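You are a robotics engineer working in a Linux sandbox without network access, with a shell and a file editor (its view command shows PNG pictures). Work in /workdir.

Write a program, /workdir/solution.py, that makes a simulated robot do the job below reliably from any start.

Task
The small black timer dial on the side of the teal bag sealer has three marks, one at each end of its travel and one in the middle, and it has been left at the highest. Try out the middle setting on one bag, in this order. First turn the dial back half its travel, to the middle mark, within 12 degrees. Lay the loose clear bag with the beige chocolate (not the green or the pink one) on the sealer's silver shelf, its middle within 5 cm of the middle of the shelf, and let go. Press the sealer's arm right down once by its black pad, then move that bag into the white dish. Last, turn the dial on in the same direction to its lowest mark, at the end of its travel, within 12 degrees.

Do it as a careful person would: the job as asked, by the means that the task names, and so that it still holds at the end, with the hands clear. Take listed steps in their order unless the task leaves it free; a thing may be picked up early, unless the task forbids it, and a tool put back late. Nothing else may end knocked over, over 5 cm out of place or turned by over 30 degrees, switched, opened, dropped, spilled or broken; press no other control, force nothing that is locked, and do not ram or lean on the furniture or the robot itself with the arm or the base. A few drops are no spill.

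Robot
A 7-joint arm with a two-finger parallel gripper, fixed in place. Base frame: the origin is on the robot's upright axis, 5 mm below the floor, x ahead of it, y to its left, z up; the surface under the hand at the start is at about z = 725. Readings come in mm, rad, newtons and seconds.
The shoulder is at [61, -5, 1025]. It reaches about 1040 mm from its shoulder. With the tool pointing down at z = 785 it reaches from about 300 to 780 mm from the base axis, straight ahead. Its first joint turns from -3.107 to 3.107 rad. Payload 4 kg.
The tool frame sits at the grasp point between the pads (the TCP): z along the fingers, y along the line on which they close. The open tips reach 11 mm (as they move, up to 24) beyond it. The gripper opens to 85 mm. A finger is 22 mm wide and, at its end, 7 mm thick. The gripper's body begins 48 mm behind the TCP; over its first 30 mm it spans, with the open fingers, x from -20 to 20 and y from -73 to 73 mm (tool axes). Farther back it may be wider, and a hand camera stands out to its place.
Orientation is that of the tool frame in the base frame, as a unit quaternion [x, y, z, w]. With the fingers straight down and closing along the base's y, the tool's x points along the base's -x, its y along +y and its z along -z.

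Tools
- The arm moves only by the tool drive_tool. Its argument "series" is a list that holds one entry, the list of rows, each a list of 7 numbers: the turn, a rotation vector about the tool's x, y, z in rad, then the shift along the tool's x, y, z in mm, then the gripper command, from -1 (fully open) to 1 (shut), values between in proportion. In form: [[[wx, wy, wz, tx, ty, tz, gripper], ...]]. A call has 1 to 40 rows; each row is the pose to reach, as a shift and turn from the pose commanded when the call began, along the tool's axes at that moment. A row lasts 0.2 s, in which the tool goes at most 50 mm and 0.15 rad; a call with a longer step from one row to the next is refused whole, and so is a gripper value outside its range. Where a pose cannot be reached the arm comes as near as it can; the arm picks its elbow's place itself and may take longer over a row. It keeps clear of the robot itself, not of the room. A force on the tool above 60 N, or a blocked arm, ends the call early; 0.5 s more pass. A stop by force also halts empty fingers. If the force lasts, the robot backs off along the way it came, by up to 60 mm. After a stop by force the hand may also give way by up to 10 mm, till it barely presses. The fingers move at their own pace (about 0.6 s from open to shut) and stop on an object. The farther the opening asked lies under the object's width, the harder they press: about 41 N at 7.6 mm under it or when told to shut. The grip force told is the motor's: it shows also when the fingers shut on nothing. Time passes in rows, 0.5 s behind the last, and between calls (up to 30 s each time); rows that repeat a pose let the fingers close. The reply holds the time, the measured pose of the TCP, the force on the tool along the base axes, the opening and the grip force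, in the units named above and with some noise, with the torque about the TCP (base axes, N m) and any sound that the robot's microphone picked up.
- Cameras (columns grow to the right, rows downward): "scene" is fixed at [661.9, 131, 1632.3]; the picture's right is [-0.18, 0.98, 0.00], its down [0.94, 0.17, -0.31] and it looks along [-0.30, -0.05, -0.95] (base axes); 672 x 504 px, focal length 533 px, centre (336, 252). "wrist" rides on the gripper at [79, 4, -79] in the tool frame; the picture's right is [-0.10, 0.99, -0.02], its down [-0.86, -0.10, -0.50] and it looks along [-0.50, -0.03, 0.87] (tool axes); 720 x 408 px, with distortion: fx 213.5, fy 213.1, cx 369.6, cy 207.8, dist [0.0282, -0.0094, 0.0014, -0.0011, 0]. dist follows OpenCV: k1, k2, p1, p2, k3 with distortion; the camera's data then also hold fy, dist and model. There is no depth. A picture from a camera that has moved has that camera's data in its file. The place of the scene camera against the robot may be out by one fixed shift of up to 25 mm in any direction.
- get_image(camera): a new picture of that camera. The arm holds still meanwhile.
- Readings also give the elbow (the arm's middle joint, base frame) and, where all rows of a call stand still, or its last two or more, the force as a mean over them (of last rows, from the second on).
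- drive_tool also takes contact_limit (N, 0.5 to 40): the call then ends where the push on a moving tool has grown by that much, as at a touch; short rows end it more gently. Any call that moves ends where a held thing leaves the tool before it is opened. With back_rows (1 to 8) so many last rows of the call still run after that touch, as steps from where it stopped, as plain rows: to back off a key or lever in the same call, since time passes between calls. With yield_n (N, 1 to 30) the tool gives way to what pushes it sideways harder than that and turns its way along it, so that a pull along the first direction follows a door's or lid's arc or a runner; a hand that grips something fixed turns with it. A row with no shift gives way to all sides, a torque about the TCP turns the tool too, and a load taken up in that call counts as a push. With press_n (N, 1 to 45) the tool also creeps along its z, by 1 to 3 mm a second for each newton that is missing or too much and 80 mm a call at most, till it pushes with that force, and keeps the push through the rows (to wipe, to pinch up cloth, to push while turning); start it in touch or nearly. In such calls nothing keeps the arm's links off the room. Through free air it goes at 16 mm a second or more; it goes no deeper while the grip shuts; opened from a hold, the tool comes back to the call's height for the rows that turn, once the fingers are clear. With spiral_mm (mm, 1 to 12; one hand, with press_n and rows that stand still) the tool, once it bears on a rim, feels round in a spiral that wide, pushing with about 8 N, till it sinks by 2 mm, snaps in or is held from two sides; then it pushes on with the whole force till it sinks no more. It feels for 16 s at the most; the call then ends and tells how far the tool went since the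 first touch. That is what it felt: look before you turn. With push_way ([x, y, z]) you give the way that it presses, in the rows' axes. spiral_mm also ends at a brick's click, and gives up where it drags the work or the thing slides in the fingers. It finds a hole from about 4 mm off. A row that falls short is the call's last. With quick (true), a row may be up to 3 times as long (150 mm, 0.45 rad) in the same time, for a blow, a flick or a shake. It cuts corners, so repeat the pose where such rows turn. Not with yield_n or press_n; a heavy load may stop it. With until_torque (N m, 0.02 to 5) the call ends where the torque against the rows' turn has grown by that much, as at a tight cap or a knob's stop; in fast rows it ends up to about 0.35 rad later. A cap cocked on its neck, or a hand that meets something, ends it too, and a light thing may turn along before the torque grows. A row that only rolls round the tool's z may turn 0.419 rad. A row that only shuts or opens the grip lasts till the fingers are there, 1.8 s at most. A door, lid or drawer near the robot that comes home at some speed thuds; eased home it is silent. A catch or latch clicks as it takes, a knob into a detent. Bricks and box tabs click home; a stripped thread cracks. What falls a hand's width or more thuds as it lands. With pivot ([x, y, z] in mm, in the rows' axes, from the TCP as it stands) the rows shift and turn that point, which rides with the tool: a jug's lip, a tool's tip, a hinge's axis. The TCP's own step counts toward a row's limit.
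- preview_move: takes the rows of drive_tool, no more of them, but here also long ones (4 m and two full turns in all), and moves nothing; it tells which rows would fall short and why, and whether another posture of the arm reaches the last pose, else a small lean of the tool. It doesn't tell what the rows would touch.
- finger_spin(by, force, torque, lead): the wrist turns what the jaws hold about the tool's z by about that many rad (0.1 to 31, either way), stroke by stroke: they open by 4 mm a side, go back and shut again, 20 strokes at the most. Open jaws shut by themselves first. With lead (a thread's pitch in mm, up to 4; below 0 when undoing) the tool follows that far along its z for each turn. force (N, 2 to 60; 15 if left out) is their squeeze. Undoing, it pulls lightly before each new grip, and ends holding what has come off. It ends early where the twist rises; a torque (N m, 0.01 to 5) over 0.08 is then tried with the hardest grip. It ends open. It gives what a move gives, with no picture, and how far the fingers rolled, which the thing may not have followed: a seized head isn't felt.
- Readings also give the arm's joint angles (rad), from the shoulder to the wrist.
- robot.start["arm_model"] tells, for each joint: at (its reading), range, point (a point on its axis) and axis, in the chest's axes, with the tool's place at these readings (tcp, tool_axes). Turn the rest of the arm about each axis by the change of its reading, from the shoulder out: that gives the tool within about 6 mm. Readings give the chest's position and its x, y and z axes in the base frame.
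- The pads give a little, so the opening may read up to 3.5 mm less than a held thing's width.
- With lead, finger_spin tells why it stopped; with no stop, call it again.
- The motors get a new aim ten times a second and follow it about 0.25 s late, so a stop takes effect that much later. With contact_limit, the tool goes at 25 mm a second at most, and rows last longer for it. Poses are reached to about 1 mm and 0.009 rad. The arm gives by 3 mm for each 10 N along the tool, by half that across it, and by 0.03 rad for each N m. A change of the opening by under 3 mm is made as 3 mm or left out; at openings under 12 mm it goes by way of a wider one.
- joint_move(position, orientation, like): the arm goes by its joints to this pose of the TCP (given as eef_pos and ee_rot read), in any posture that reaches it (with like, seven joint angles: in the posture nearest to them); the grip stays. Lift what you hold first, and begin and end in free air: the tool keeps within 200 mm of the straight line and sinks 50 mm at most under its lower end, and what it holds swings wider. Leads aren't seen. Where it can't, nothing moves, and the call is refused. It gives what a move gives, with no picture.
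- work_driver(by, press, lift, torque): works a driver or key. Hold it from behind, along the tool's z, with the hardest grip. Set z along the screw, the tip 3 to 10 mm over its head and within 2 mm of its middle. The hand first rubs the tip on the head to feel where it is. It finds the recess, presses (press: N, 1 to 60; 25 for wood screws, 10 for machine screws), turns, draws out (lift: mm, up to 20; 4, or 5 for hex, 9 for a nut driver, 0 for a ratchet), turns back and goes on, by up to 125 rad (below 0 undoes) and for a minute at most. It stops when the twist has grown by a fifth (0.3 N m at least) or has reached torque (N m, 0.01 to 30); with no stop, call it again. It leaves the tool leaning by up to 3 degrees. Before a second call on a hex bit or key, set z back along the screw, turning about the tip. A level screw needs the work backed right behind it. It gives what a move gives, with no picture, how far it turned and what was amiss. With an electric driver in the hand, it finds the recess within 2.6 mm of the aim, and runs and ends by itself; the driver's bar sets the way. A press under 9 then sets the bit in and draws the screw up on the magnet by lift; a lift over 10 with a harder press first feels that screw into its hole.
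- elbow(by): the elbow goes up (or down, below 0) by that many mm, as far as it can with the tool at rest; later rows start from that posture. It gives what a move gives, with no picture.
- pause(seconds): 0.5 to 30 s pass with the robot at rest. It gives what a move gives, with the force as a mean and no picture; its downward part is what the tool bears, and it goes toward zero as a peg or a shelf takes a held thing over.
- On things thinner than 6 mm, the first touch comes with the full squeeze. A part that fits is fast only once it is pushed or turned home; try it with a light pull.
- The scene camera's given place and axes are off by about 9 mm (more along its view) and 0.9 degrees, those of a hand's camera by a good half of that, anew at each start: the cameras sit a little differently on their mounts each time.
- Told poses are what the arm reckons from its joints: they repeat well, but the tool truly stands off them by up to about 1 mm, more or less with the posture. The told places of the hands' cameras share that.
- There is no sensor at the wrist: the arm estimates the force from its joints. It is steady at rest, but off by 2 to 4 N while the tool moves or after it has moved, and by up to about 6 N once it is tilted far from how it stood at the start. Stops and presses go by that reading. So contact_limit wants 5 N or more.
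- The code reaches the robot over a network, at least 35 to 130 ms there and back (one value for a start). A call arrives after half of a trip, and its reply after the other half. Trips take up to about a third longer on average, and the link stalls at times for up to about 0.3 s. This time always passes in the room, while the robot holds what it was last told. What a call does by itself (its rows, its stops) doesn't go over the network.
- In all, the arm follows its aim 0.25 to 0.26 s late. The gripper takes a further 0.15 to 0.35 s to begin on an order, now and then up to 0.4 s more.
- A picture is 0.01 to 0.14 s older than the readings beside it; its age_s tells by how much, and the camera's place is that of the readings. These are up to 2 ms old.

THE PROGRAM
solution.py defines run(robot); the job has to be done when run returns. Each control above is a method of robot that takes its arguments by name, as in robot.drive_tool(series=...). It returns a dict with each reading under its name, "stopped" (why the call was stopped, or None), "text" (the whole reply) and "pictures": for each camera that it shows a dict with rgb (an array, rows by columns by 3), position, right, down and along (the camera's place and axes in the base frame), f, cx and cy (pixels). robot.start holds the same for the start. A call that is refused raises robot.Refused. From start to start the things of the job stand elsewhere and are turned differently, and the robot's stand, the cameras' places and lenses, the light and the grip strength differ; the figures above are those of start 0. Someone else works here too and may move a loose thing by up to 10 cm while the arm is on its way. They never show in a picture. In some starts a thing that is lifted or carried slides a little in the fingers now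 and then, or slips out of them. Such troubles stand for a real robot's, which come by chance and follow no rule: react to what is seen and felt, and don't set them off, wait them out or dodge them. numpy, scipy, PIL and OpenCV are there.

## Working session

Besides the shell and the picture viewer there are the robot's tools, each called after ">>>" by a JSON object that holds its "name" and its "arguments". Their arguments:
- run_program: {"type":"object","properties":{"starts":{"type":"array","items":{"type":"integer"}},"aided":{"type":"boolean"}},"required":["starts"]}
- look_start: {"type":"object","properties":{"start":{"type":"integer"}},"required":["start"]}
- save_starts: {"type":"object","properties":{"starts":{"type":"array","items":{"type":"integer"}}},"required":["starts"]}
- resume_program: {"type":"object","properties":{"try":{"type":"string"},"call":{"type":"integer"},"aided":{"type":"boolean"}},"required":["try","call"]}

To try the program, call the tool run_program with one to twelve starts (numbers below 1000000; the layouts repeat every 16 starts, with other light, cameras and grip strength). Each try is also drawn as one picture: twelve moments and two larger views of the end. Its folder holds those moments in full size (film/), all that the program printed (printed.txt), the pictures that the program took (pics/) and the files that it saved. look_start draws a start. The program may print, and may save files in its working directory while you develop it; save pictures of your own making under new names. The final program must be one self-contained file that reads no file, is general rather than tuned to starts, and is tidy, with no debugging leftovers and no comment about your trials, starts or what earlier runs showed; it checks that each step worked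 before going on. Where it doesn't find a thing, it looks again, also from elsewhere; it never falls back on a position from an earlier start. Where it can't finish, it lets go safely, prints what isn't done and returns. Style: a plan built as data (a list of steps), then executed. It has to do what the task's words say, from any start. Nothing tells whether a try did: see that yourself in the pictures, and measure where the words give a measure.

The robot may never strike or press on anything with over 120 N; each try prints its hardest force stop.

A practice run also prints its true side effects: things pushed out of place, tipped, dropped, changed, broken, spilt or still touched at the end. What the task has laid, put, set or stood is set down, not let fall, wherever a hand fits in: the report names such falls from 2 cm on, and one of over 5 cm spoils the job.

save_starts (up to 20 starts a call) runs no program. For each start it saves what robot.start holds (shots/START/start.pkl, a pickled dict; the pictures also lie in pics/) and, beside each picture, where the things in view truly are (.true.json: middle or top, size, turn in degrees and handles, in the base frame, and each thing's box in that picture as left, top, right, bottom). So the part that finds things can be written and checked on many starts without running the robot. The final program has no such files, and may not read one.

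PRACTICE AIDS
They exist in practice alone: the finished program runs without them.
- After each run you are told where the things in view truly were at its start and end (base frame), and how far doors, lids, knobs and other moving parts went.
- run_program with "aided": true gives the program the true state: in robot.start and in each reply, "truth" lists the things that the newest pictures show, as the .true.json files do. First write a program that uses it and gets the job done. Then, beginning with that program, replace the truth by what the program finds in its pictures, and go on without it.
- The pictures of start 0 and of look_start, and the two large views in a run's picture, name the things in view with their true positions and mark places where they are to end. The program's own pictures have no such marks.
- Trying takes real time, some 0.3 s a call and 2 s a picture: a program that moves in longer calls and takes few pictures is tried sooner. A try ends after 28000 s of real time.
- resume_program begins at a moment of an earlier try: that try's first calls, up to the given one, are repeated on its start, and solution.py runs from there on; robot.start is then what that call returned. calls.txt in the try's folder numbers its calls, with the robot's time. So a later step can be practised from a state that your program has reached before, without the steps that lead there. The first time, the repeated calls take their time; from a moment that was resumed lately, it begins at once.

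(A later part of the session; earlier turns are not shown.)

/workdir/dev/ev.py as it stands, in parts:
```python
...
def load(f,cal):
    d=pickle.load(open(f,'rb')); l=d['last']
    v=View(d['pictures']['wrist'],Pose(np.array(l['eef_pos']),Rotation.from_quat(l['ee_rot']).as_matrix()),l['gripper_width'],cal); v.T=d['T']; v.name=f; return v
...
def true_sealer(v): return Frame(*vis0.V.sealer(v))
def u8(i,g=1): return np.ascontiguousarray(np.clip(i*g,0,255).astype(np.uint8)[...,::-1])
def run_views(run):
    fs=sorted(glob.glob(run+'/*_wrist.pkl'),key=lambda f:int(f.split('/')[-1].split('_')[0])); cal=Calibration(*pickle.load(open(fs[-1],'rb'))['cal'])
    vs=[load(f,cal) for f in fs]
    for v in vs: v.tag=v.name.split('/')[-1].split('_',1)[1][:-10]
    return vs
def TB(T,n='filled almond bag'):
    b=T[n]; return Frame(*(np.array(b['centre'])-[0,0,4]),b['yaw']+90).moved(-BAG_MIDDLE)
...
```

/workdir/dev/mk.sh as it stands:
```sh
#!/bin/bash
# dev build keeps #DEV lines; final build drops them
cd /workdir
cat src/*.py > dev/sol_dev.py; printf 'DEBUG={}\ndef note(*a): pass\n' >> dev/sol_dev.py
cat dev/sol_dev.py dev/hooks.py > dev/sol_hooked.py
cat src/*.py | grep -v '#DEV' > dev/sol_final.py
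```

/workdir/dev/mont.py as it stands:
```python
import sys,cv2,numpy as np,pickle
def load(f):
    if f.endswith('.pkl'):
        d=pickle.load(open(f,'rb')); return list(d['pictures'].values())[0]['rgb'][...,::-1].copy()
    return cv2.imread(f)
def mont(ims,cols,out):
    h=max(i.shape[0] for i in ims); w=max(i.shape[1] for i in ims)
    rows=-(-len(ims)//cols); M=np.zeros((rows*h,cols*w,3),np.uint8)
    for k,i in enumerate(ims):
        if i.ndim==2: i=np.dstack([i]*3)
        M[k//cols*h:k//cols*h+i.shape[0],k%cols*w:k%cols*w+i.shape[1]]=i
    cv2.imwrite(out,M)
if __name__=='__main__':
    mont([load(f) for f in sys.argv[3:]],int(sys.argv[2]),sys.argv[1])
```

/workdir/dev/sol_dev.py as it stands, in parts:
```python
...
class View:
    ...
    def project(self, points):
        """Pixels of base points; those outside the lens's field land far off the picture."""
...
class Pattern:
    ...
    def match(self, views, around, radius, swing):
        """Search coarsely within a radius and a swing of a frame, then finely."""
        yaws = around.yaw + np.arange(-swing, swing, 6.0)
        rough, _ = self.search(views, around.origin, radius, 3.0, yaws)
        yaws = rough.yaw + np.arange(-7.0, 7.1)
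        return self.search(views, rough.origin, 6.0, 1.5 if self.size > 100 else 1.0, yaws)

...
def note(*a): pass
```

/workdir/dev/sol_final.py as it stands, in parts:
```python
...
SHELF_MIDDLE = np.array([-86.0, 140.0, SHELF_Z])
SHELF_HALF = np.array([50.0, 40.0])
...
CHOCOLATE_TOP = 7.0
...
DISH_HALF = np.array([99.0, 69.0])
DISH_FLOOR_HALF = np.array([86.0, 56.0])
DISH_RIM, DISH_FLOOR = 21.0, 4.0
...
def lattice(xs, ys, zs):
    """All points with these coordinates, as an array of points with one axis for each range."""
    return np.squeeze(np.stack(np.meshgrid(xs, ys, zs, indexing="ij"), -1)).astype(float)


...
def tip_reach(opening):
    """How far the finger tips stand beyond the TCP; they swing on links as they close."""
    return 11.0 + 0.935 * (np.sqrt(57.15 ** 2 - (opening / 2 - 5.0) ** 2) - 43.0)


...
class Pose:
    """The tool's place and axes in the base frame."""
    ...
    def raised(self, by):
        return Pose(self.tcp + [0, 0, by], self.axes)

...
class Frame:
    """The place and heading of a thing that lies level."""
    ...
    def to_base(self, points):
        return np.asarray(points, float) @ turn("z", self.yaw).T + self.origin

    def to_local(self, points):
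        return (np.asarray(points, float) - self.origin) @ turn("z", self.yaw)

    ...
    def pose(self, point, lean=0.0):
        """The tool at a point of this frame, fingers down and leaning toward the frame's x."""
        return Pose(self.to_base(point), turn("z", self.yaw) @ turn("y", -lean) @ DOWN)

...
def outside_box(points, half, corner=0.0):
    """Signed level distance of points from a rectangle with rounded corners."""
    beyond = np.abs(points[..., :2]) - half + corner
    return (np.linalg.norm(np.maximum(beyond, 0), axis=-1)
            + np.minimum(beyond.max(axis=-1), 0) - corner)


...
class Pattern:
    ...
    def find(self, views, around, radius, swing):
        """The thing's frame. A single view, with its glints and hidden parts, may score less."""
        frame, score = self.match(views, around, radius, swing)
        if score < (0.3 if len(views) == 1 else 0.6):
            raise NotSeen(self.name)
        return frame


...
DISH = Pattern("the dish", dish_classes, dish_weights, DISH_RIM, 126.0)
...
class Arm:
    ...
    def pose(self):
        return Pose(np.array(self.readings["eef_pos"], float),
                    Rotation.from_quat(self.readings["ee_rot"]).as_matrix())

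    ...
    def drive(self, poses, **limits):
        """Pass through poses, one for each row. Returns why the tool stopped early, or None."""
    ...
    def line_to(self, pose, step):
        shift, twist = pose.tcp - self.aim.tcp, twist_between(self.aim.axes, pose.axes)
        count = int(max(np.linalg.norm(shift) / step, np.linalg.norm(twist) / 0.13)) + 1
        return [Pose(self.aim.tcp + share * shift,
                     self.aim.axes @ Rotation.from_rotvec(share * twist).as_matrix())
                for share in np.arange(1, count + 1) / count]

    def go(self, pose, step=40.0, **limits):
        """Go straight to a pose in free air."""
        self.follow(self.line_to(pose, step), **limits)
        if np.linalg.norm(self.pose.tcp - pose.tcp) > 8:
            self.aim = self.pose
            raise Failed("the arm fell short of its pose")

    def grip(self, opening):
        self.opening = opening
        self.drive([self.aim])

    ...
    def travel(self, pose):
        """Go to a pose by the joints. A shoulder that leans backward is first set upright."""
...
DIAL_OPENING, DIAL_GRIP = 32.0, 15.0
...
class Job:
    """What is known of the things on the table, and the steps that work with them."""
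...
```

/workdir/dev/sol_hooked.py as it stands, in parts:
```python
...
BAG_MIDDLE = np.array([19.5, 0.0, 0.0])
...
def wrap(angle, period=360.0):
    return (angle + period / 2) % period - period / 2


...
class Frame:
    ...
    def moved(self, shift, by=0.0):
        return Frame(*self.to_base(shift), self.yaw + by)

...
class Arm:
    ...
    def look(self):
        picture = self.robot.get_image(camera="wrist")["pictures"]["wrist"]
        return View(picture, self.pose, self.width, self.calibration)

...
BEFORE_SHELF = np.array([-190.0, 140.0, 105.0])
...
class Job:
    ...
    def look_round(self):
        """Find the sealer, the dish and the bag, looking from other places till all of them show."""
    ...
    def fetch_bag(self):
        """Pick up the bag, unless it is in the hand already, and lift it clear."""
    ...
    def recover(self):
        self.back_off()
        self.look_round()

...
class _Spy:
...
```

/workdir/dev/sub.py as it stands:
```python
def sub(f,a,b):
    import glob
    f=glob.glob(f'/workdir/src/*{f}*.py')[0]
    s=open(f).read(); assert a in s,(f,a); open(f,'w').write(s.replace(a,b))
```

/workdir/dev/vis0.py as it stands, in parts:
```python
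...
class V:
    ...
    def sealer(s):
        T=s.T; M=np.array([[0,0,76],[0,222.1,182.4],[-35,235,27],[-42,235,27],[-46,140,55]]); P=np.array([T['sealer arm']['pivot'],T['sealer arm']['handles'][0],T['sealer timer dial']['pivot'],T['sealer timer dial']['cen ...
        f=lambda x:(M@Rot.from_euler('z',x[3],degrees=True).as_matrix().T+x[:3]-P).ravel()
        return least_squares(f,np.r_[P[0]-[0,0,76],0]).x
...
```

View /workdir/runs/011_start28/film.png

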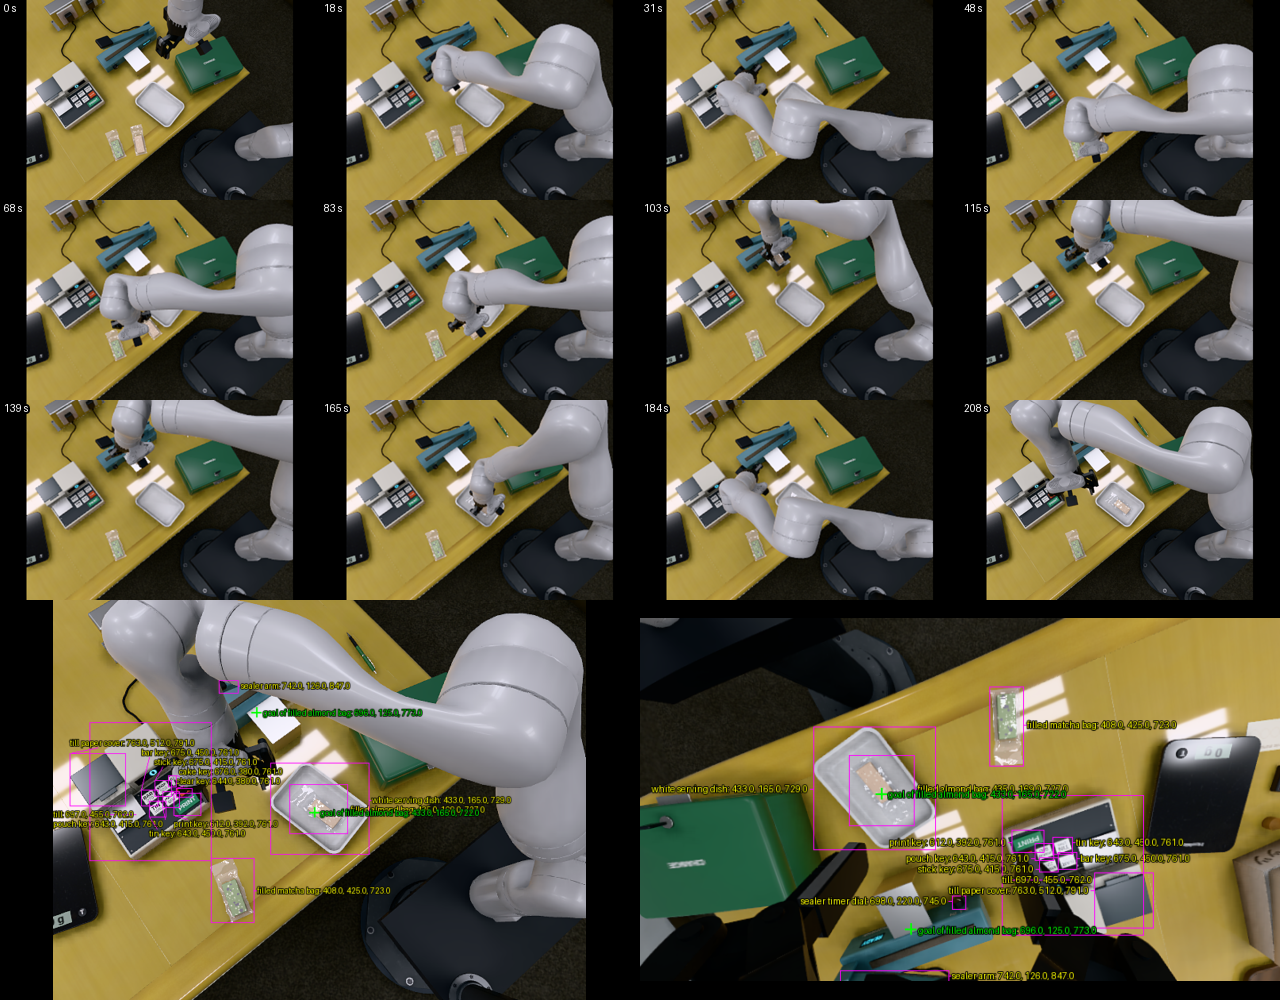

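```bash
cd /workdir; cat > dev/t11.py <<'E'
import re,glob,sys,numpy as np
for run in [r for p in sys.argv[1:] for r in sorted(glob.glob(f'runs/{p}*'))]:
    out=[]
    for l in open(run+'/log.txt'):
        m=re.match(r'(\w+) (\w+) t (\S+) \[(.*?)\] F \[.*?\] w (\S+) (\S+) q .*bag \[(.*?)\] (\S+) (\S+)',l)
        if not m: continue
        w,f=float(m[5]),float(m[6])
        if 30<w<45 and f>5:
            p=np.array(eval(m[4]));b=np.array(eval(m[7]));y=np.radians(float(m[8]));d=b-p
            if m[1]=='pick_up' and (not out or out[-1]=='|'): out.append('w%.1f f%.0f:'%(w,f))
            out.append('%.0f,%.0f,%s'%(d[0]*np.cos(y)+d[1]*np.sin(y),-d[2],m[9]))
        elif out and out[-1]!='|': out.append('|')
    print(run[5:].replace('_start','s'),' '.join(out))
E
python3 dev/t11.py 010 011; python3 -c "
import json;d=json.load(open('shots/0/pics/000_scene.true.json'))
for t in (d if isinstance(d,list) else d.get('things',d)):
    if 'bag' in t['name']: print(t)"
```

```text
010s1 w39.6 f18: 21,19,0 21,19,0 21,18,0 20,18,0 20,18,0 21,19,0 21,18,1 20,19,0 | w39.6 f20: 21,19,0 21,19,0 21,18,0 22,18,0 22,18,0 21,18,0 22,19,0 |
010s11 w41.1 f17: 21,18,0 21,19,0 21,18,0 20,18,0 20,19,0 19,19,0 20,18,0 20,19,0 | w41.1 f17: 21,18,0 20,18,0 21,18,0 21,18,0 21,19,0 21,18,0 21,19,0 |
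010s13 w39.6 f24: 19,18,0 19,19,0 20,18,0 19,18,0 19,18,0 19,19,0 19,18,0 19,18,0 | w39.6 f23: 20,18,1 20,19,1 20,18,1 20,18,1 20,18,1 19,18,1 20,18,1 |
010s15 w39.7 f19: 20,20,0 | w39.7 f19: 20,20,0 20,20,0 20,19,0 19,19,0 19,19,0 18,20,0 19,20,0 19,20,0 | w39.7 f20: 20,19,3 21,19,3 21,19,1 21,20,2 22,19,2 22,19,2 22,19,2 |
010s2 w40.1 f16: 20,18,0 20,18,0 20,19,0 20,19,1 19,19,1 20,18,1 19,19,1 19,18,0 | w40.5 f15: 20,18,0 20,19,0 20,18,0 20,18,0 20,18,0 20,19,0 20,18,0 |
010s5 w39.6 f24: 21,18,0 20,18,0 21,18,0 20,19,0 20,19,0 20,18,0 20,19,0 20,18,0 | w39.6 f24: 21,18,2 21,18,2 20,18,2 21,18,2 20,18,2 20,18,2 21,18,2 |
010s7 w40.3 f22: 21,19,0 21,19,0 21,20,0 20,19,1 20,19,0 21,20,0 20,19,0 20,19,0 | w41.3 f16: 20,19,2 20,19,2 20,18,2 21,20,1 21,20,1 20,19,1 21,19,1 |
010s8 w40.9 f20: 20,18,0 20,18,0 20,18,0 20,18,0 20,18,0 20,18,0 21,18,0 20,18,0 | w40.3 f20: 22,18,0 21,18,0 21,18,0 22,18,0 21,18,0 21,18,0 21,18,0 |
011s16 w41.1 f16: 21,18,0 21,18,0 20,18,0 21,18,0 20,18,0 20,18,0 21,18,0 21,18,0 | w39.9 f23: 21,18,0 21,18,0 21,18,0 20,18,0 21,18,0 21,19,0 20,18,0 |
011s19 w40.6 f23: 19,18,0 20,19,0 19,19,0 19,19,2 19,19,2 20,20,2 19,19,2 19,19,2 | w40.6 f21: 20,18,0 20,19,0 20,18,0 20,20,2 20,19,2 20,19,2 20,19,2 |
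011s22 w41.1 f18: 19,18,0 19,18,0 20,18,0 20,18,0 20,18,0 20,18,0 19,19,0 20,18,0 | w40.0 f27: 20,18,0 20,18,0 20,18,0 20,18,1 21,18,0 20,18,0 20,18,0 |
011s25 w40.1 f20: 22,18,0 21,18,0 21,19,0 20,19,0 21,18,0 21,18,0 21,18,0 21,18,0 | w40.1 f20: 20,18,0 20,18,0 20,18,0 20,19,3 20,19,3 20,20,3 20,19,3 |
011s26 w39.5 f25: 20,18,0 20,18,0 20,19,0 20,18,0 20,18,0 20,18,0 20,18,0 20,18,0 | w39.2 f27: 20,18,1 20,18,1 20,20,3 20,19,3 19,19,3 20,19,3 20,20,3 |
011s28 w39.9 f22: 19,18,0 19,18,0 19,18,0 | w39.9 f22: 19,18,0 19,18,0 18,19,0 19,18,0 19,19,0 19,19,0 19,18,0 19,18,0 | w39.9 f23: 19,18,1 19,18,1 20,18,1 20,18,1 19,18,1 20,20,3 20,20,3 |
011s30 w39.6 f22: 20,19,0 19,19,0 20,18,1 20,18,0 20,18,0 20,19,0 20,18,0 20,18,0 | w40.0 f14: 21,19,0 21,19,0 21,18,0 20,18,0 21,18,0 20,18,0 20,18,0 |
011s31 w40.0 f20: 21,19,0 21,19,1 22,20,1 21,20,3 21,20,3 21,20,3 21,20,3 21,20,3 | w40.0 f21: 20,19,0 21,20,2 21,20,3 21,20,3 21,20,3 20,20,3 21,20,3 |
011s37 w40.1 f26: 18,18,0 18,18,0 19,19,1 18,19,2 19,19,2 18,19,2 18,19,2 19,18,2 | w40.1 f25: 20,18,0 20,18,0 20,18,0 20,18,0 20,19,2 19,19,2 19,19,2 |
011s39 w41.2 f17: 21,20,0 21,19,0 21,20,0 21,19,0 21,20,0 21,19,0 21,20,0 21,20,0 | w41.2 f17: 21,20,0 21,20,0 21,19,0 21,19,0 21,19,0 20,19,0 20,20,0 |
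{'name': 'filled almond bag', 'centre': [431.0, 302.0, 730.0], 'size': [50.0, 128.0, 8.0], 'yaw': -65.0, 'tilt': 0, 'foot_top_z': [725.0, 734.0], 'box': [433, 260, 484, 335]}
{'name': 'bag sealer', 'centre': [658.0, 45.0, 771.0], 'size': [300.0, 180.0, 92.0], 'yaw': -97.0, 'tilt': 0, 'foot_top_z': [725.0, 817.0], 'box': [177, 341, 375, 490]}
```

```bash
cd /workdir; cp -r src src_v1; cp dev/sol_final.py dev/final_v1.py; cat dev/sub.py; cd dev; python3 - <<'E'
from sub import sub
sub('sealer','''    if fitting < max(0.45 * visible, 25):''','''    if fitting < max((0.3 if len(views) == 1 else 0.5) * visible, 20):''')
sub('head','''SHELF_Z = 55.0
''','''BODY_MIDDLE, BODY_HALF = np.array([0.0, 130.0, 0.0]), np.array([37.0, 149.0])
SHELF_Z = 55.0
''')
sub('job','''DIAL_OPENING, DIAL_GRIP''','''BAG_AND_FINGERS = np.vstack([*lattice([-38, 0, 38, 76], [-16, 16], 0),
                             *lattice([-11, 11], [-43, 43], 0)])
DIAL_OPENING, DIAL_GRIP''')
sub('job','''    def pick_up(self):''','''    def room_at(self, points):
        """How far base points are from the dish's wall and the sealer, on the bag's side of them."""
        on_dish, on_sealer = self.dish.to_local(points), self.sealer.to_local(points)
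        if outside_box(self.dish.to_local(self.bag.origin), DISH_HALF, DISH_CORNER) < 0:
            return -outside_box(on_dish, DISH_FLOOR_HALF)
        return np.min([outside_box(on_dish, DISH_HALF, DISH_CORNER),
                       outside_box(on_sealer - SHELF_MIDDLE, SHELF_HALF),
                       outside_box(on_sealer - BODY_MIDDLE, BODY_HALF)], axis=0)

    def slide_free(self):
        """With the shut finger tips on the chocolate, slide the bag to the nearest free room."""
        steps = np.arange(-85, 86, 10)
        shifts = lattice(steps, steps, 0).reshape(-1, 3)
        ends = self.room_at(self.bag.to_base(BAG_AND_FINGERS) + shifts[:, None])
        ways = self.room_at(self.bag.origin + np.linspace(0.2 * shifts, shifts, 5, axis=1))
        lack = np.maximum(15 - ends, 0).sum(axis=1) + 3 * np.maximum(24 - ways, 0).sum(axis=1)
        shift = shifts[np.argmin(lack + 0.2 * np.linalg.norm(shifts, axis=1))]
        heading = np.degrees(np.arctan2(-shift[1], -shift[0]))
        touch = replace(self.bag, yaw=heading).pose([-5, 0, CHOCOLATE_TOP + tip_reach(0.0)])
        note('slide',self.bag,shift)  #DEV
        self.arm.travel(touch.raised(170))
        self.arm.grip(0.0)
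        self.arm.go(touch.raised(70))
        self.arm.drive(self.arm.line_to(touch.raised(-60), 4), contact_limit=6)
        self.arm.drive(self.arm.line_to(Pose(self.arm.aim.tcp + shift, touch.axes), 4), press_n=6)
        self.arm.go(self.arm.aim.raised(150), 20)

    def pick_up(self):''')
sub('head','''DISH_RIM, DISH_FLOOR = 21.0, 4.0''','''DISH_RIM, DISH_FLOOR, DISH_CORNER = 21.0, 4.0, 20.0''')
sub('dish','DISH_HALF, corner=20)','DISH_HALF, DISH_CORNER)')
sub('arm','''        for first in range(0, len(poses), 20):
            part = poses[first:first + 20]''','''        for first in range(0, len(poses), 40):
            part = poses[first:first + 40]''')
sub('arm','''            self.aim = part[-1]
''','''            self.aim = self.pose if "press_n" in limits else part[-1]
''')
E
cd ..; dev/mk.sh; cat > dev/t12.py <<'E'
from ev import *
class R: pass
for run in sorted(glob.glob('runs/01[01]*')+glob.glob('runs/008*')):
    try: vs=run_views(run)
    except Exception as e: continue
    T=vs[3].T; j=Job.__new__(Job); j.sealer=true_sealer(vs[3]); d=T['white serving dish']; j.bag=TB(T)
    j.dish=DISH.find(vs[:3],Frame(430,260,j.sealer.z),330,90)
    r=j.room_at(j.bag.to_base(BAG_AND_FINGERS))
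    rim=j.dish.to_base(lattice(np.linspace(-99,99,30),np.linspace(-69,69,30),0))
    print(run[5:],'%.0f %.0f'%(r[:8].min(),r[8:].min()),'dish-shelf gap %.0f'%outside_box(j.sealer.to_local(rim)-SHELF_MIDDLE,SHELF_HALF).min(),end=' | ')
E
python3 dev/t12.py
```

```text
def sub(f,a,b):
    import glob
    f=glob.glob(f'/workdir/src/*{f}*.py')[0]
    s=open(f).read(); assert a in s,(f,a); open(f,'w').write(s.replace(a,b))
010_start1 47 69 dish-shelf gap 30 | 010_start11 61 35 dish-shelf gap 173 | 010_start13 73 96 dish-shelf gap 89 | 010_start15 82 57 dish-shelf gap 60 | 010_start2 42 31 dish-shelf gap 42 | 010_start5 66 47 dish-shelf gap 127 | 010_start7 64 123 dish-shelf gap 20 | 010_start8 47 48 dish-shelf gap 24 | 011_start16 23 10 dish-shelf gap 121 | 011_start19 24 50 dish-shelf gap 115 | 011_start22 43 45 dish-shelf gap 34 | 011_start25 77 53 dish-shelf gap 33 | 011_start26 65 95 dish-shelf gap 53 | 011_start28 64 83 dish-shelf gap 61 | 011_start30 62 61 dish-shelf gap 35 | 011_start31 82 57 dish-shelf gap 60 | 011_start37 66 47 dish-shelf gap 127 | 011_start39 61 121 dish-shelf gap 22 | 
```

```bash
cd /workdir; cat > dev/droptest.py <<'E'

# ---- development only: deliberate drops
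def _truth_bag():
    b=_T['filled almond bag']; yaw=b['yaw']+90; c=np.cos(np.radians(b['tilt']))
    return Frame(*(np.array(b['centre'])-[0,0,4]),yaw).moved(-BAG_MIDDLE*abs(c)),b
def _truth_fix(job):
    f,b=_truth_bag()
    for z in (job.table_z,job.table_z+DISH_FLOOR,job.table_z+SHELF_Z):
        if abs(f.z-z)<2.5 and (b['tilt']<4 or b['tilt']>176): f=replace(f,z=z); break
    return f,b
def run(robot):
    s=_Spy(robot); job=Job(s); job.look_round()
    rng=np.random.default_rng(int(robot.start['pictures']['wrist']['rgb'].sum()))
    fb=Job.find_bag
    def find(self,views,area,heading):
        f,b=_truth_fix(self)
        try: v=fb(self,views,area,heading); v='%s %.0f'%(np.round(f.to_local(v.origin)),wrap(v.yaw-f.yaw))
        except NotSeen: v='notseen'
        self.bag=f; d=_T['white serving dish']
        print(' pic',_N[0]-3,'z%.0f t%s room %.0f'%(f.z-self.table_z,b['tilt'],self.room_at(f.to_base(BAG_AND_FINGERS)).min()),v,'dish',d['centre'][:2],d['yaw'])
        return f
    Job.find_bag=find
    home=job.bag
    for k in range(5):
        try:
            job.fetch_bag()
            end=job.sealer.moved(BEFORE_SHELF)
            for _ in range(100):
                a=rng.uniform(.1,1.); p=home.origin*(1-a)+end.origin*a+rng.normal(0,15,3)
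                job.bag=Frame(p[0],p[1],job.table_z,home.yaw+a*wrap(end.yaw-home.yaw)+rng.normal(0,15))
                if job.room_at(job.bag.to_base(BAG_AND_FINGERS)).min()<0: break
            job.arm.travel(job.bag.pose([0,0,105])); job.arm.grip(50); print('drop %.1f'%a)
            job.recover()
            for _ in range(3):
                b=_truth_bag()[1]; flat=b['tilt']<4 or b['tilt']>176
                if flat and (job.bag.z>job.table_z+50 or job.room_at(job.bag.to_base(BAG_AND_FINGERS)).min()>=0): break
                for yaw in (-60,60):
                    job.arm.travel(replace(job.bag,yaw=yaw,z=job.table_z).pose([20,0,170])); job.arm.look()
                job.slide_free(); job.look_round()
        except (Failed,s.Refused) as e:
            print(' !',str(e)[:50]); job.recover()
    print('t',s.last['time'],'Fmax %.0f'%s.fmax)
E
cat dev/sol_hooked.py dev/droptest.py > solution.py
```

```text
(no output)
```

>>> {"name": "run_program", "arguments": {"starts": [0,1,2,12], "aided": true}}

```text
start 0: the program ran to its end; ended at 310 s after 155 calls; force stops 0; side effects: open bag was dropped, not set down; filled almond bag was let fall 6 cm into its place; picture: runs/012_start0/film.png
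truly, at the start (base frame, mm): sealer timer dial middle [674.0, 149.0, 752.0], turned to 50.0 degrees (shut -50.0, open 50.0); filled almond bag middle [431.0, 302.0, 730.0], turned -65.0 degrees; sealer shelf top [659.0, 55.0, 780.0], turned -97.0 degrees; sealer arm middle [704.0, 49.0, 854.0], turned to -20.0 degrees (shut -20.0, open 0.0); white dish top [378.0, 140.0, 729.0], turned 179.0 degrees; cash box lid middle [402.0, -137.0, 812.0], turned to -0.0 degrees (shut 0.0, open 110.0); cash box key middle [342.0, -116.0, 811.0], turned to 0.0 degrees (shut 90.0, open 0.0); cash box middle [404.0, -137.0, 760.0], turned -112.0 degrees; pen middle [621.0, -226.0, 730.0], turned 1.0 degrees; white serving dish middle [378.0, 140.0, 736.0], turned 179.0 degrees; bag sealer middle [658.0, 45.0, 771.0], turned -97.0 degrees
truly, at the end (base frame, mm): sealer timer dial middle [674.0, 149.0, 752.0], turned to 50.0 degrees (shut -50.0, open 50.0); filled almond bag middle [427.0, 158.0, 748.0], turned -96.0 degrees; sealer shelf top [659.0, 55.0, 780.0], turned -97.0 degrees; sealer arm middle [704.0, 49.0, 854.0], turned to -20.0 degrees (shut -20.0, open 0.0); white dish top [378.0, 140.0, 729.0], turned 179.0 degrees; print key middle [611.0, 331.0, 768.0], slid to -0.0 (shut 0.0, open 3.0); clear key middle [641.0, 314.0, 768.0], slid to -0.0 (shut 0.0, open 3.0); pouch key middle [645.0, 349.0, 768.0], slid to -0.0 (shut 0.0, open 3.0); filled matcha bag middle [414.0, 389.0, 730.0], turned -48.0 degrees; tin key middle [649.0, 384.0, 768.0], slid to -0.0 (shut 0.0, open 3.0); cake key middle [673.0, 310.0, 768.0], slid to -0.0 (shut 0.0, open 3.0); stick key middle [677.0, 345.0, 768.0], slid to -0.0 (shut 0.0, open 3.0); bar key middle [681.0, 380.0,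 768.0], slid to -0.0 (shut 0.0, open 3.0); white serving dish middle [378.0, 140.0, 736.0], turned 179.0 degrees; till middle [703.0, 382.0, 769.0], turned -97.0 degrees; till paper cover middle [777.0, 429.0, 798.0], turned to -0.0 degrees (shut 0.0, open 105.0)
truly, parts that move: sealer timer dial turns from -50 (shut) to 50 (open) degrees: 50 at the start, 50 to 50 on the way, 50 at the end; sealer arm turns from -20 (shut) to 0 (open) degrees: -20 at the start, -20 to -20 on the way, -20 at the end; cash box lid turns from 0 (shut) to 110 (open) degrees: -0 at the start, -0 to -0 on the way, -0 at the end; cash box key turns from 90 (shut) to 0 (open) degrees: 0 at the start, 0 to 0 on the way, 0 at the end; print key slides from 0 (shut) to 3 (open) mm: -0 at the start, -0 to -0 on the way, -0 at the end; clear key slides from 0 (shut) to 3 (open) mm: -0 at the start, -0 to -0 on the way, -0 at the end; pouch key slides from 0 (shut) to 3 (open) mm: -0 at the start, -0 to -0 on the way, -0 at the end; cake key slides from 0 (shut) to 3 (open) mm: -0 at the start, -0 to -0 on the way, -0 at the end
 ! the bag is not where it was expected
 pic 7 z0 t0 room 40 [-1.  0.  0.] 0 dish [378.0, 140.0] 179.0
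drop 0.3
 pic 12 z20 t15 room -55 [  0.  -1. -16.] -4 dish [378.0, 140.0] 179.0
 pic 17 z20 t15 room -54 [  0.  -2. -16.] -6 dish [378.0, 140.0] 179.0
 pic 22 z19 t15 room -53 [  0.  -1. -15.] -4 dish [378.0, 140.0] 179.0
 pic 27 z19 t15 room -52 [  0.  -2. -15.] -4 dish [378.0, 140.0] 179.0
 ! the hand found nothing to rest on
 pic 32 z19 t15 room -52 [  1.  -2. -15.] -5 dish [378.0, 140.0] 179.0
 ! the bag is not where it was expected
 pic 37 z19 t15 room -52 [  0.  -2. -15.] -4 dish [378.0, 140.0] 179.0
 ! the bag is not where it was expected
 pic 42 z19 t15 room -52 [  0.  -2. -15.] -4 dish [378.0, 140.0] 179.0
t 309.7 Fmax 5

start 1: the program ran to its end; ended at 509 s after 205 calls; force stops 0; side effects: open bag was dropped, not set down; filled almond bag was let fall 5 cm into its place; picture: runs/012_start1/film.png
truly, at the start (base frame, mm): sealer timer dial middle [712.0, 162.0, 748.0], turned to 50.0 degrees (shut -50.0, open 50.0); filled almond bag middle [335.0, 249.0, 725.0], turned 177.0 degrees; sealer shelf top [703.0, 68.0, 776.0], turned -93.0 degrees; sealer arm middle [749.0, 65.0, 850.0], turned to -20.0 degrees (shut -20.0, open 0.0); white dish top [485.0, 114.0, 725.0], turned -161.0 degrees; cash box key middle [387.0, -138.0, 807.0], turned to 0.0 degrees (shut 90.0, open 0.0); cash box lid middle [447.0, -159.0, 807.0], turned to -0.0 degrees (shut 0.0, open 110.0); cash box middle [449.0, -160.0, 756.0], turned -112.0 degrees
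truly, at the end (base frame, mm): sealer timer dial middle [712.0, 162.0, 748.0], turned to 50.0 degrees (shut -50.0, open 50.0); filled almond bag middle [511.0, 88.0, 738.0], turned -71.0 degrees; sealer shelf top [703.0, 68.0, 776.0], turned -93.0 degrees; sealer arm middle [749.0, 65.0, 850.0], turned to -20.0 degrees (shut -20.0, open 0.0); white dish top [473.0, 122.0, 725.0], turned -161.0 degrees; print key middle [638.0, 340.0, 763.0], slid to -0.0 (shut 0.0, open 3.0); filled matcha bag middle [439.0, 401.0, 725.0], turned -75.0 degrees; clear key middle [669.0, 325.0, 763.0], slid to -0.0 (shut 0.0, open 3.0); pouch key middle [671.0, 360.0, 763.0], slid to -0.0 (shut 0.0, open 3.0); tin key middle [673.0, 395.0, 763.0], slid to -0.0 (shut 0.0, open 3.0); cake key middle [701.0, 323.0, 763.0], slid to -0.0 (shut 0.0, open 3.0); white serving dish middle [473.0, 122.0, 732.0], turned -161.0 degrees; stick key middle [703.0, 358.0, 763.0], slid to -0.0 (shut 0.0, open 3.0); bar key middle [705.0, 393.0, 763.0], slid to -0.0 (shut 0.0, open 3.0); till middle [727.0, 397.0, 765.0], turned -93.0 degrees; kitchen scale tare button middle [595.0, 567.0, 740.0], slid to -0.0 (shut 0.0, open 2.0)
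truly, parts that move: sealer timer dial turns from -50 (shut) to 50 (open) degrees: 50 at the start, 50 to 50 on the way, 50 at the end; sealer arm turns from -20 (shut) to 0 (open) degrees: -20 at the start, -20 to -20 on the way, -20 at the end; cash box key turns from 90 (shut) to 0 (open) degrees: 0 at the start, 0 to 0 on the way, 0 at the end; cash box lid turns from 0 (shut) to 110 (open) degrees: -0 at the start, -0 to -0 on the way, -0 at the end; print key slides from 0 (shut) to 3 (open) mm: -0 at the start, -0 to -0 on the way, -0 at the end; clear key slides from 0 (shut) to 3 (open) mm: -0 at the start, -0 to -0 on the way, -0 at the end; pouch key slides from 0 (shut) to 3 (open) mm: -0 at the start, -0 to -0 on the way, -0 at the end; tin key slides from 0 (shut) to 3 (open) mm: -0 at the start, -0 to -0 on the way, -0 at the end
drop 0.6
 pic 7 z4 t0 room -2 [-1. -1.  0.] 1 dish [484.0, 114.0] -161.0
 pic 12 z4 t0 room 9 [-1. -1.  0.] -179 dish [484.0, 114.0] -161.0
drop 0.4
 pic 17 z0 t0 room -2 [-1.  0.  0.] 0 dish [486.0, 115.0] -161.0
 pic 22 z0 t0 room 17 [ 0. -1.  0.] 1 dish [486.0, 115.0] -161.0
drop 0.8
 pic 27 z13 t9 room -30 [ 0. -1. -9.] -6 dish [486.0, 114.0] -161.0
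 pic 32 z13 t9 room -29 [-1. -0. -9.] -4 dish [480.0, 120.0] -161.0
 pic 37 z13 t9 room -29 [ 1. -1. -9.] -6 dish [476.0, 123.0] -161.0
 pic 42 z13 t9 room -28 [ 1. -1. -9.] -3 dish [470.0, 128.0] -161.0
 ! the hand found nothing to rest on
 pic 47 z13 t9 room -28 [-1. -0. -9.] -6 dish [472.0, 124.0] -161.0
 ! the hand found nothing to rest on
 pic 52 z13 t9 room -27 [ 1. -2. -9.] -8 dish [473.0, 122.0] -161.0
t 509.2 Fmax 10

start 2: the program ran to its end; ended at 514 s after 223 calls; force stops 0; side effects: filled almond bag was let fall 5 cm into its place; picture: runs/012_start2/film.png
truly, at the start (base frame, mm): sealer timer dial middle [670.0, 322.0, 738.0], turned to 50.0 degrees (shut -50.0, open 50.0); filled almond bag middle [485.0, 381.0, 716.0], turned 59.0 degrees; sealer shelf top [671.0, 227.0, 766.0], turned -86.0 degrees; sealer arm middle [717.0, 230.0, 840.0], turned to -20.0 degrees (shut -20.0, open 0.0); white dish top [436.0, 221.0, 715.0], turned -82.0 degrees; white serving dish middle [436.0, 221.0, 722.0], turned -82.0 degrees
truly, at the end (base frame, mm): sealer timer dial middle [670.0, 322.0, 738.0], turned to 50.0 degrees (shut -50.0, open 50.0); filled almond bag middle [547.0, 228.0, 746.0], turned -91.0 degrees; sealer shelf top [671.0, 227.0, 766.0], turned -87.0 degrees; sealer arm middle [717.0, 230.0, 840.0], turned to -20.0 degrees (shut -20.0, open 0.0); white dish top [395.0, 223.0, 715.0], turned -84.0 degrees; white serving dish middle [395.0, 223.0, 722.0], turned -84.0 degrees; print key middle [575.0, 490.0, 754.0], slid to -0.0 (shut 0.0, open 3.0); clear key middle [608.0, 479.0, 754.0], slid to -0.0 (shut 0.0, open 3.0); cake key middle [640.0, 481.0, 754.0], slid to -0.0 (shut 0.0, open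 3.0); pouch key middle [605.0, 514.0, 754.0], slid to -0.0 (shut 0.0, open 3.0); bag sealer middle [673.0, 217.0, 757.0], turned -87.0 degrees; stick key middle [637.0, 516.0, 754.0], slid to -0.0 (shut 0.0, open 3.0); tin key middle [603.0, 549.0, 754.0], slid to -0.0 (shut 0.0, open 3.0); filled matcha bag middle [379.0, 512.0, 716.0], turned -104.0 degrees; bar key middle [635.0, 551.0, 754.0], slid to -0.0 (shut 0.0, open 3.0); cash box lid middle [438.0, -42.0, 798.0], turned to -0.0 degrees (shut 0.0, open 110.0)
truly, parts that move: sealer timer dial turns from -50 (shut) to 50 (open) degrees: 50 at the start, 50 to 50 on the way, 50 at the end; sealer arm turns from -20 (shut) to 0 (open) degrees: -20 at the start, -20 to -20 on the way, -20 at the end; cash box key turns from 90 (shut) to 0 (open) degrees: 0 at the start, 0 to 0 on the way, 0 at the end; cash box lid turns from 0 (shut) to 110 (open) degrees: -0 at the start, -0 to -0 on the way, -0 at the end; print key slides from 0 (shut) to 3 (open) mm: -0 at the start, -0 to -0 on the way, -0 at the end; clear key slides from 0 (shut) to 3 (open) mm: -0 at the start, -0 to -0 on the way, -0 at the end; pouch key slides from 0 (shut) to 3 (open) mm: -0 at the start, -0 to -0 on the way, -0 at the end; cake key slides from 0 (shut) to 3 (open) mm: -0 at the start, -0 to -0 on the way, -0 at the end
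drop 0.8
 pic 7 z31 t28 room -80 notseen dish [435.0, 221.0] -82.0
 pic 12 z30 t28 room -80 notseen dish [433.0, 221.0] -82.0
 pic 17 z26 t23 room -76 notseen dish [419.0, 223.0] -82.0
 pic 22 z21 t18 room -62 notseen dish [393.0, 228.0] -81.0
 ! the hand found nothing to rest on
 pic 27 z20 t17 room -59 [ -0.  -4. -16.] -6 dish [395.0, 224.0] -83.0
drop 1.0
 pic 32 z30 t32 room -25 notseen dish [395.0, 223.0] -84.0
 pic 37 z29 t30 room -23 notseen dish [395.0, 223.0] -84.0
 pic 42 z29 t30 room -23 notseen dish [395.0, 223.0] -84.0
 pic 47 z29 t31 room -23 notseen dish [395.0, 223.0] -84.0
 ! stopped in row 3: the held thing left the tool; th
 pic 52 z30 t31 room -25 notseen dish [395.0, 223.0] -84.0
 ! the fingers missed the bag
 pic 57 z30 t31 room -24 [ 12.   2. -30.] 1 dish [395.0, 223.0] -84.0
t 514.1 Fmax 11

start 12: the program crashed; ended at 582 s after 259 calls; force stops 0; side effects: open bag on the floor; white dish was pushed out of place; open bag was dropped, not set down; filled almond bag was let fall 73 cm into its place; picture: runs/012_start12/film.png
truly, at the start (base frame, mm): sealer timer dial middle [698.0, 220.0, 755.0], turned to 50.0 degrees (shut -50.0, open 50.0); filled almond bag middle [365.0, 335.0, 733.0], turned -115.0 degrees; sealer shelf top [696.0, 125.0, 783.0], turned -89.0 degrees; sealer arm middle [742.0, 125.0, 857.0], turned to -20.0 degrees (shut -20.0, open 0.0); white dish top [433.0, 166.0, 732.0], turned -77.0 degrees; cash box lid middle [432.0, -111.0, 815.0], turned to -0.0 degrees (shut 0.0, open 110.0); cash box key middle [370.0, -99.0, 815.0], turned to 0.0 degrees (shut 90.0, open 0.0); cash box middle [434.0, -112.0, 763.0], turned -104.0 degrees; white serving dish middle [433.0, 166.0,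 739.0], turned -77.0 degrees
truly, at the end (base frame, mm): sealer timer dial middle [698.0, 220.0, 755.0], turned to 50.0 degrees (shut -50.0, open 50.0); filled almond bag middle [43.0, 490.0, 13.0], turned 12.0 degrees; sealer shelf top [696.0, 125.0, 783.0], turned -89.0 degrees; sealer arm middle [742.0, 125.0, 857.0], turned to -20.0 degrees (shut -20.0, open 0.0); white dish top [336.0, 275.0, 12.0], turned -30.0 degrees; cash box lid middle [432.0, -111.0, 815.0], turned to -0.0 degrees (shut 0.0, open 110.0); cash box key middle [370.0, -99.0, 815.0], turned to 0.0 degrees (shut 90.0, open 0.0); cash box middle [434.0, -112.0, 763.0], turned -104.0 degrees; pen middle [693.0, -173.0, 734.0], turned -8.0 degrees; bag sealer middle [697.0, 115.0, 774.0], turned -89.0 degrees
truly, parts that move: sealer timer dial turns from -50 (shut) to 50 (open) degrees: 50 at the start, 50 to 50 on the way, 50 at the end; sealer arm turns from -20 (shut) to 0 (open) degrees: -20 at the start, -20 to -20 on the way, -20 at the end; cash box lid turns from 0 (shut) to 110 (open) degrees: -0 at the start, -0 to -0 on the way, -0 at the end; cash box key turns from 90 (shut) to 0 (open) degrees: 0 at the start, 0 to 0 on the way, 0 at the end; print key slides from 0 (shut) to 3 (open) mm: -0 at the start, -0 to -0 on the way, -0 at the end; clear key slides from 0 (shut) to 3 (open) mm: -0 at the start, -0 to -0 on the way, -0 at the end; pouch key slides from 0 (shut) to 3 (open) mm: -0 at the start, -0 to -0 on the way, -0 at the end; tin key slides from 0 (shut) to 3 (open) mm: -0 at the start, -0 to -0 on the way, -0 at the end
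drop 0.4
 pic 7 z12 t11 room -25 [  2.   2. -12.] 1 dish [433.0, 165.0] -76.0
 pic 12 z0 t0 room 73 [1. 0. 0.] 0 dish [433.0, 165.0] -76.0
drop 0.9
 pic 17 z22 t17 room -59 [ 11. -11. -22.] -5 dish [433.0, 165.0] -77.0
 pic 22 z20 t16 room -54 notseen dish [410.0, 169.0] -76.0
 pic 27 z19 t15 room -48 [ -1.  -3. -15.] -8 dish [402.0, 171.0] -76.0
 pic 32 z16 t11 room -36 [  1.  -3. -12.] -4 dish [392.0, 175.0] -76.0
drop 0.5
 pic 37 z14 t9 room -27 [  1.  -1. -10.] -2 dish [393.0, 173.0] -76.0
 pic 42 z13 t9 room -27 [ 1. -1. -9.] -2 dish [353.0, 160.0] -76.0
 pic 47 z13 t9 room -28 [ 0. -2. -9.] -3 dish [313.0, 146.0] -76.0
 ! the dish does not show where it was looked for
Traceback (most recent call last):
  File "solution.py", line 1172, in run
    job.slide_free(); job.look_round()
                      ~~~~~~~~~~~~~~^^
  File "solution.py", line 762, in look_round
    return self.survey(Frame(0, 0, self.table_z or ROUGH_TABLE_Z, sweep), heading)
           ~~~~~~~~~~~^^^^^^^^^^^^^^^^^^^^^^^^^^^^^^^^^^^^^^^^^^^^^^^^^^^^^^^^^^^^
  File "solution.py", line 778, in survey
    self.dish = DISH.find(views, area, SEARCH_RADIUS, 90)
                ~~~~~~~~~^^^^^^^^^^^^^^^^^^^^^^^^^^^^^^^^
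  File "solution.py", line 516, in find
    raise NotSeen(self.name)
<run_path>.NotSeen: the dish does not show where it was looked for

During handling of the above exception, another exception occurred:

Traceback (most recent call last):
  File "solution.py", line 1174, in run
    print(' !',str(e)[:50]); job.recover()
                             ~~~~~~~~~~~^^
  File "solution.py", line 1046, in recover
    self.look_round()
    ~~~~~~~~~~~~~~~^^
  File "solution.py", line 762, in look_round
    return self.survey(Frame(0, 0, self.table_z or ROUGH_TABLE_Z, sweep), heading)
           ~~~~~~~~~~~^^^^^^^^^^^^^^^^^^^^^^^^^^^^^^^^^^^^^^^^^^^^^^^^^^^^^^^^^^^^
  File "solution.py", line 778, in survey
    self.dish = DISH.find(views, area, SEARCH_RADIUS, 90)
                ~~~~~~~~~^^^^^^^^^^^^^^^^^^^^^^^^^^^^^^^^
  File "solution.py", line 516, in find
    raise NotSeen(self.name)
<run_path>.NotSeen: the dish does not show where it was looked for
```

```bash
cd /workdir; cat dev/mont.py; cat > dev/t13.py <<'E'
from ev import *
ims=[]
for run,ks in (('0',[12]),('1',[27]),('2',[7,22,32]),('12',[7,17,37])):
    vs=run_views('runs/012_start'+run)
    for k in ks:
        b=vs[k+4].T['filled almond bag']; print(run,k,b)
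        for v in (vs[k],vs[k+3],vs[k+4]):
            c=v.project(np.array([b['centre']]))[0]; r=55 if v is vs[k] else 100
            ims.append(cv2.resize(cv2.getRectSubPix(u8(v.rgb),(2*r,2*r),tuple(map(float,c))),(300,300),interpolation=cv2.INTER_CUBIC))
cv2.imwrite('dev/m.png',np.vstack([np.hstack(ims[i:i+6]) for i in range(0,24,6)]))
E
python3 dev/t13.py
```

```text
import sys,cv2,numpy as np,pickle
def load(f):
    if f.endswith('.pkl'):
        d=pickle.load(open(f,'rb')); return list(d['pictures'].values())[0]['rgb'][...,::-1].copy()
    return cv2.imread(f)
def mont(ims,cols,out):
    h=max(i.shape[0] for i in ims); w=max(i.shape[1] for i in ims)
    rows=-(-len(ims)//cols); M=np.zeros((rows*h,cols*w,3),np.uint8)
    for k,i in enumerate(ims):
        if i.ndim==2: i=np.dstack([i]*3)
        M[k//cols*h:k//cols*h+i.shape[0],k%cols*w:k%cols*w+i.shape[1]]=i
    cv2.imwrite(out,M)
if __name__=='__main__':
    mont([load(f) for f in sys.argv[3:]],int(sys.argv[2]),sys.argv[1])
0 12 {'name': 'filled almond bag', 'centre': [430.0, 158.0, 749.0], 'size': [50.0, 128.0, 8.0], 'yaw': -96.0, 'tilt': 15, 'foot_top_z': [727.0, 770.0]}
1 27 {'name': 'filled almond bag', 'centre': [528.0, 79.0, 738.0], 'size': [50.0, 128.0, 8.0], 'yaw': -69.0, 'tilt': 9, 'foot_top_z': [724.0, 752.0]}
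2 7 {'name': 'filled almond bag', 'centre': [542.0, 214.0, 747.0], 'size': [50.0, 128.0, 8.0], 'yaw': -72.0, 'tilt': 28, 'foot_top_z': [712.0, 782.0]}
2 22 {'name': 'filled almond bag', 'centre': [485.0, 217.0, 737.0], 'size': [50.0, 128.0, 8.0], 'yaw': -80.0, 'tilt': 18, 'foot_top_z': [713.0, 761.0]}
2 32 {'name': 'filled almond bag', 'centre': [545.0, 216.0, 746.0], 'size': [50.0, 128.0, 8.0], 'yaw': -94.0, 'tilt': 32, 'foot_top_z': [708.0, 783.0]}
12 7 {'name': 'filled almond bag', 'centre': [405.0, 263.0, 744.0], 'size': [50.0, 128.0, 8.0], 'yaw': -174.0, 'tilt': 11, 'foot_top_z': [727.0, 761.0]}
12 17 {'name': 'filled almond bag', 'centre': [526.0, 149.0, 754.0], 'size': [50.0, 128.0, 8.0], 'yaw': -80.0, 'tilt': 17, 'foot_top_z': [730.0, 777.0]}
12 37 {'name': 'filled almond bag', 'centre': [446.0, 194.0, 746.0], 'size': [50.0, 128.0, 8.0], 'yaw': -74.0, 'tilt': 9, 'foot_top_z': [731.0, 760.0]}
```

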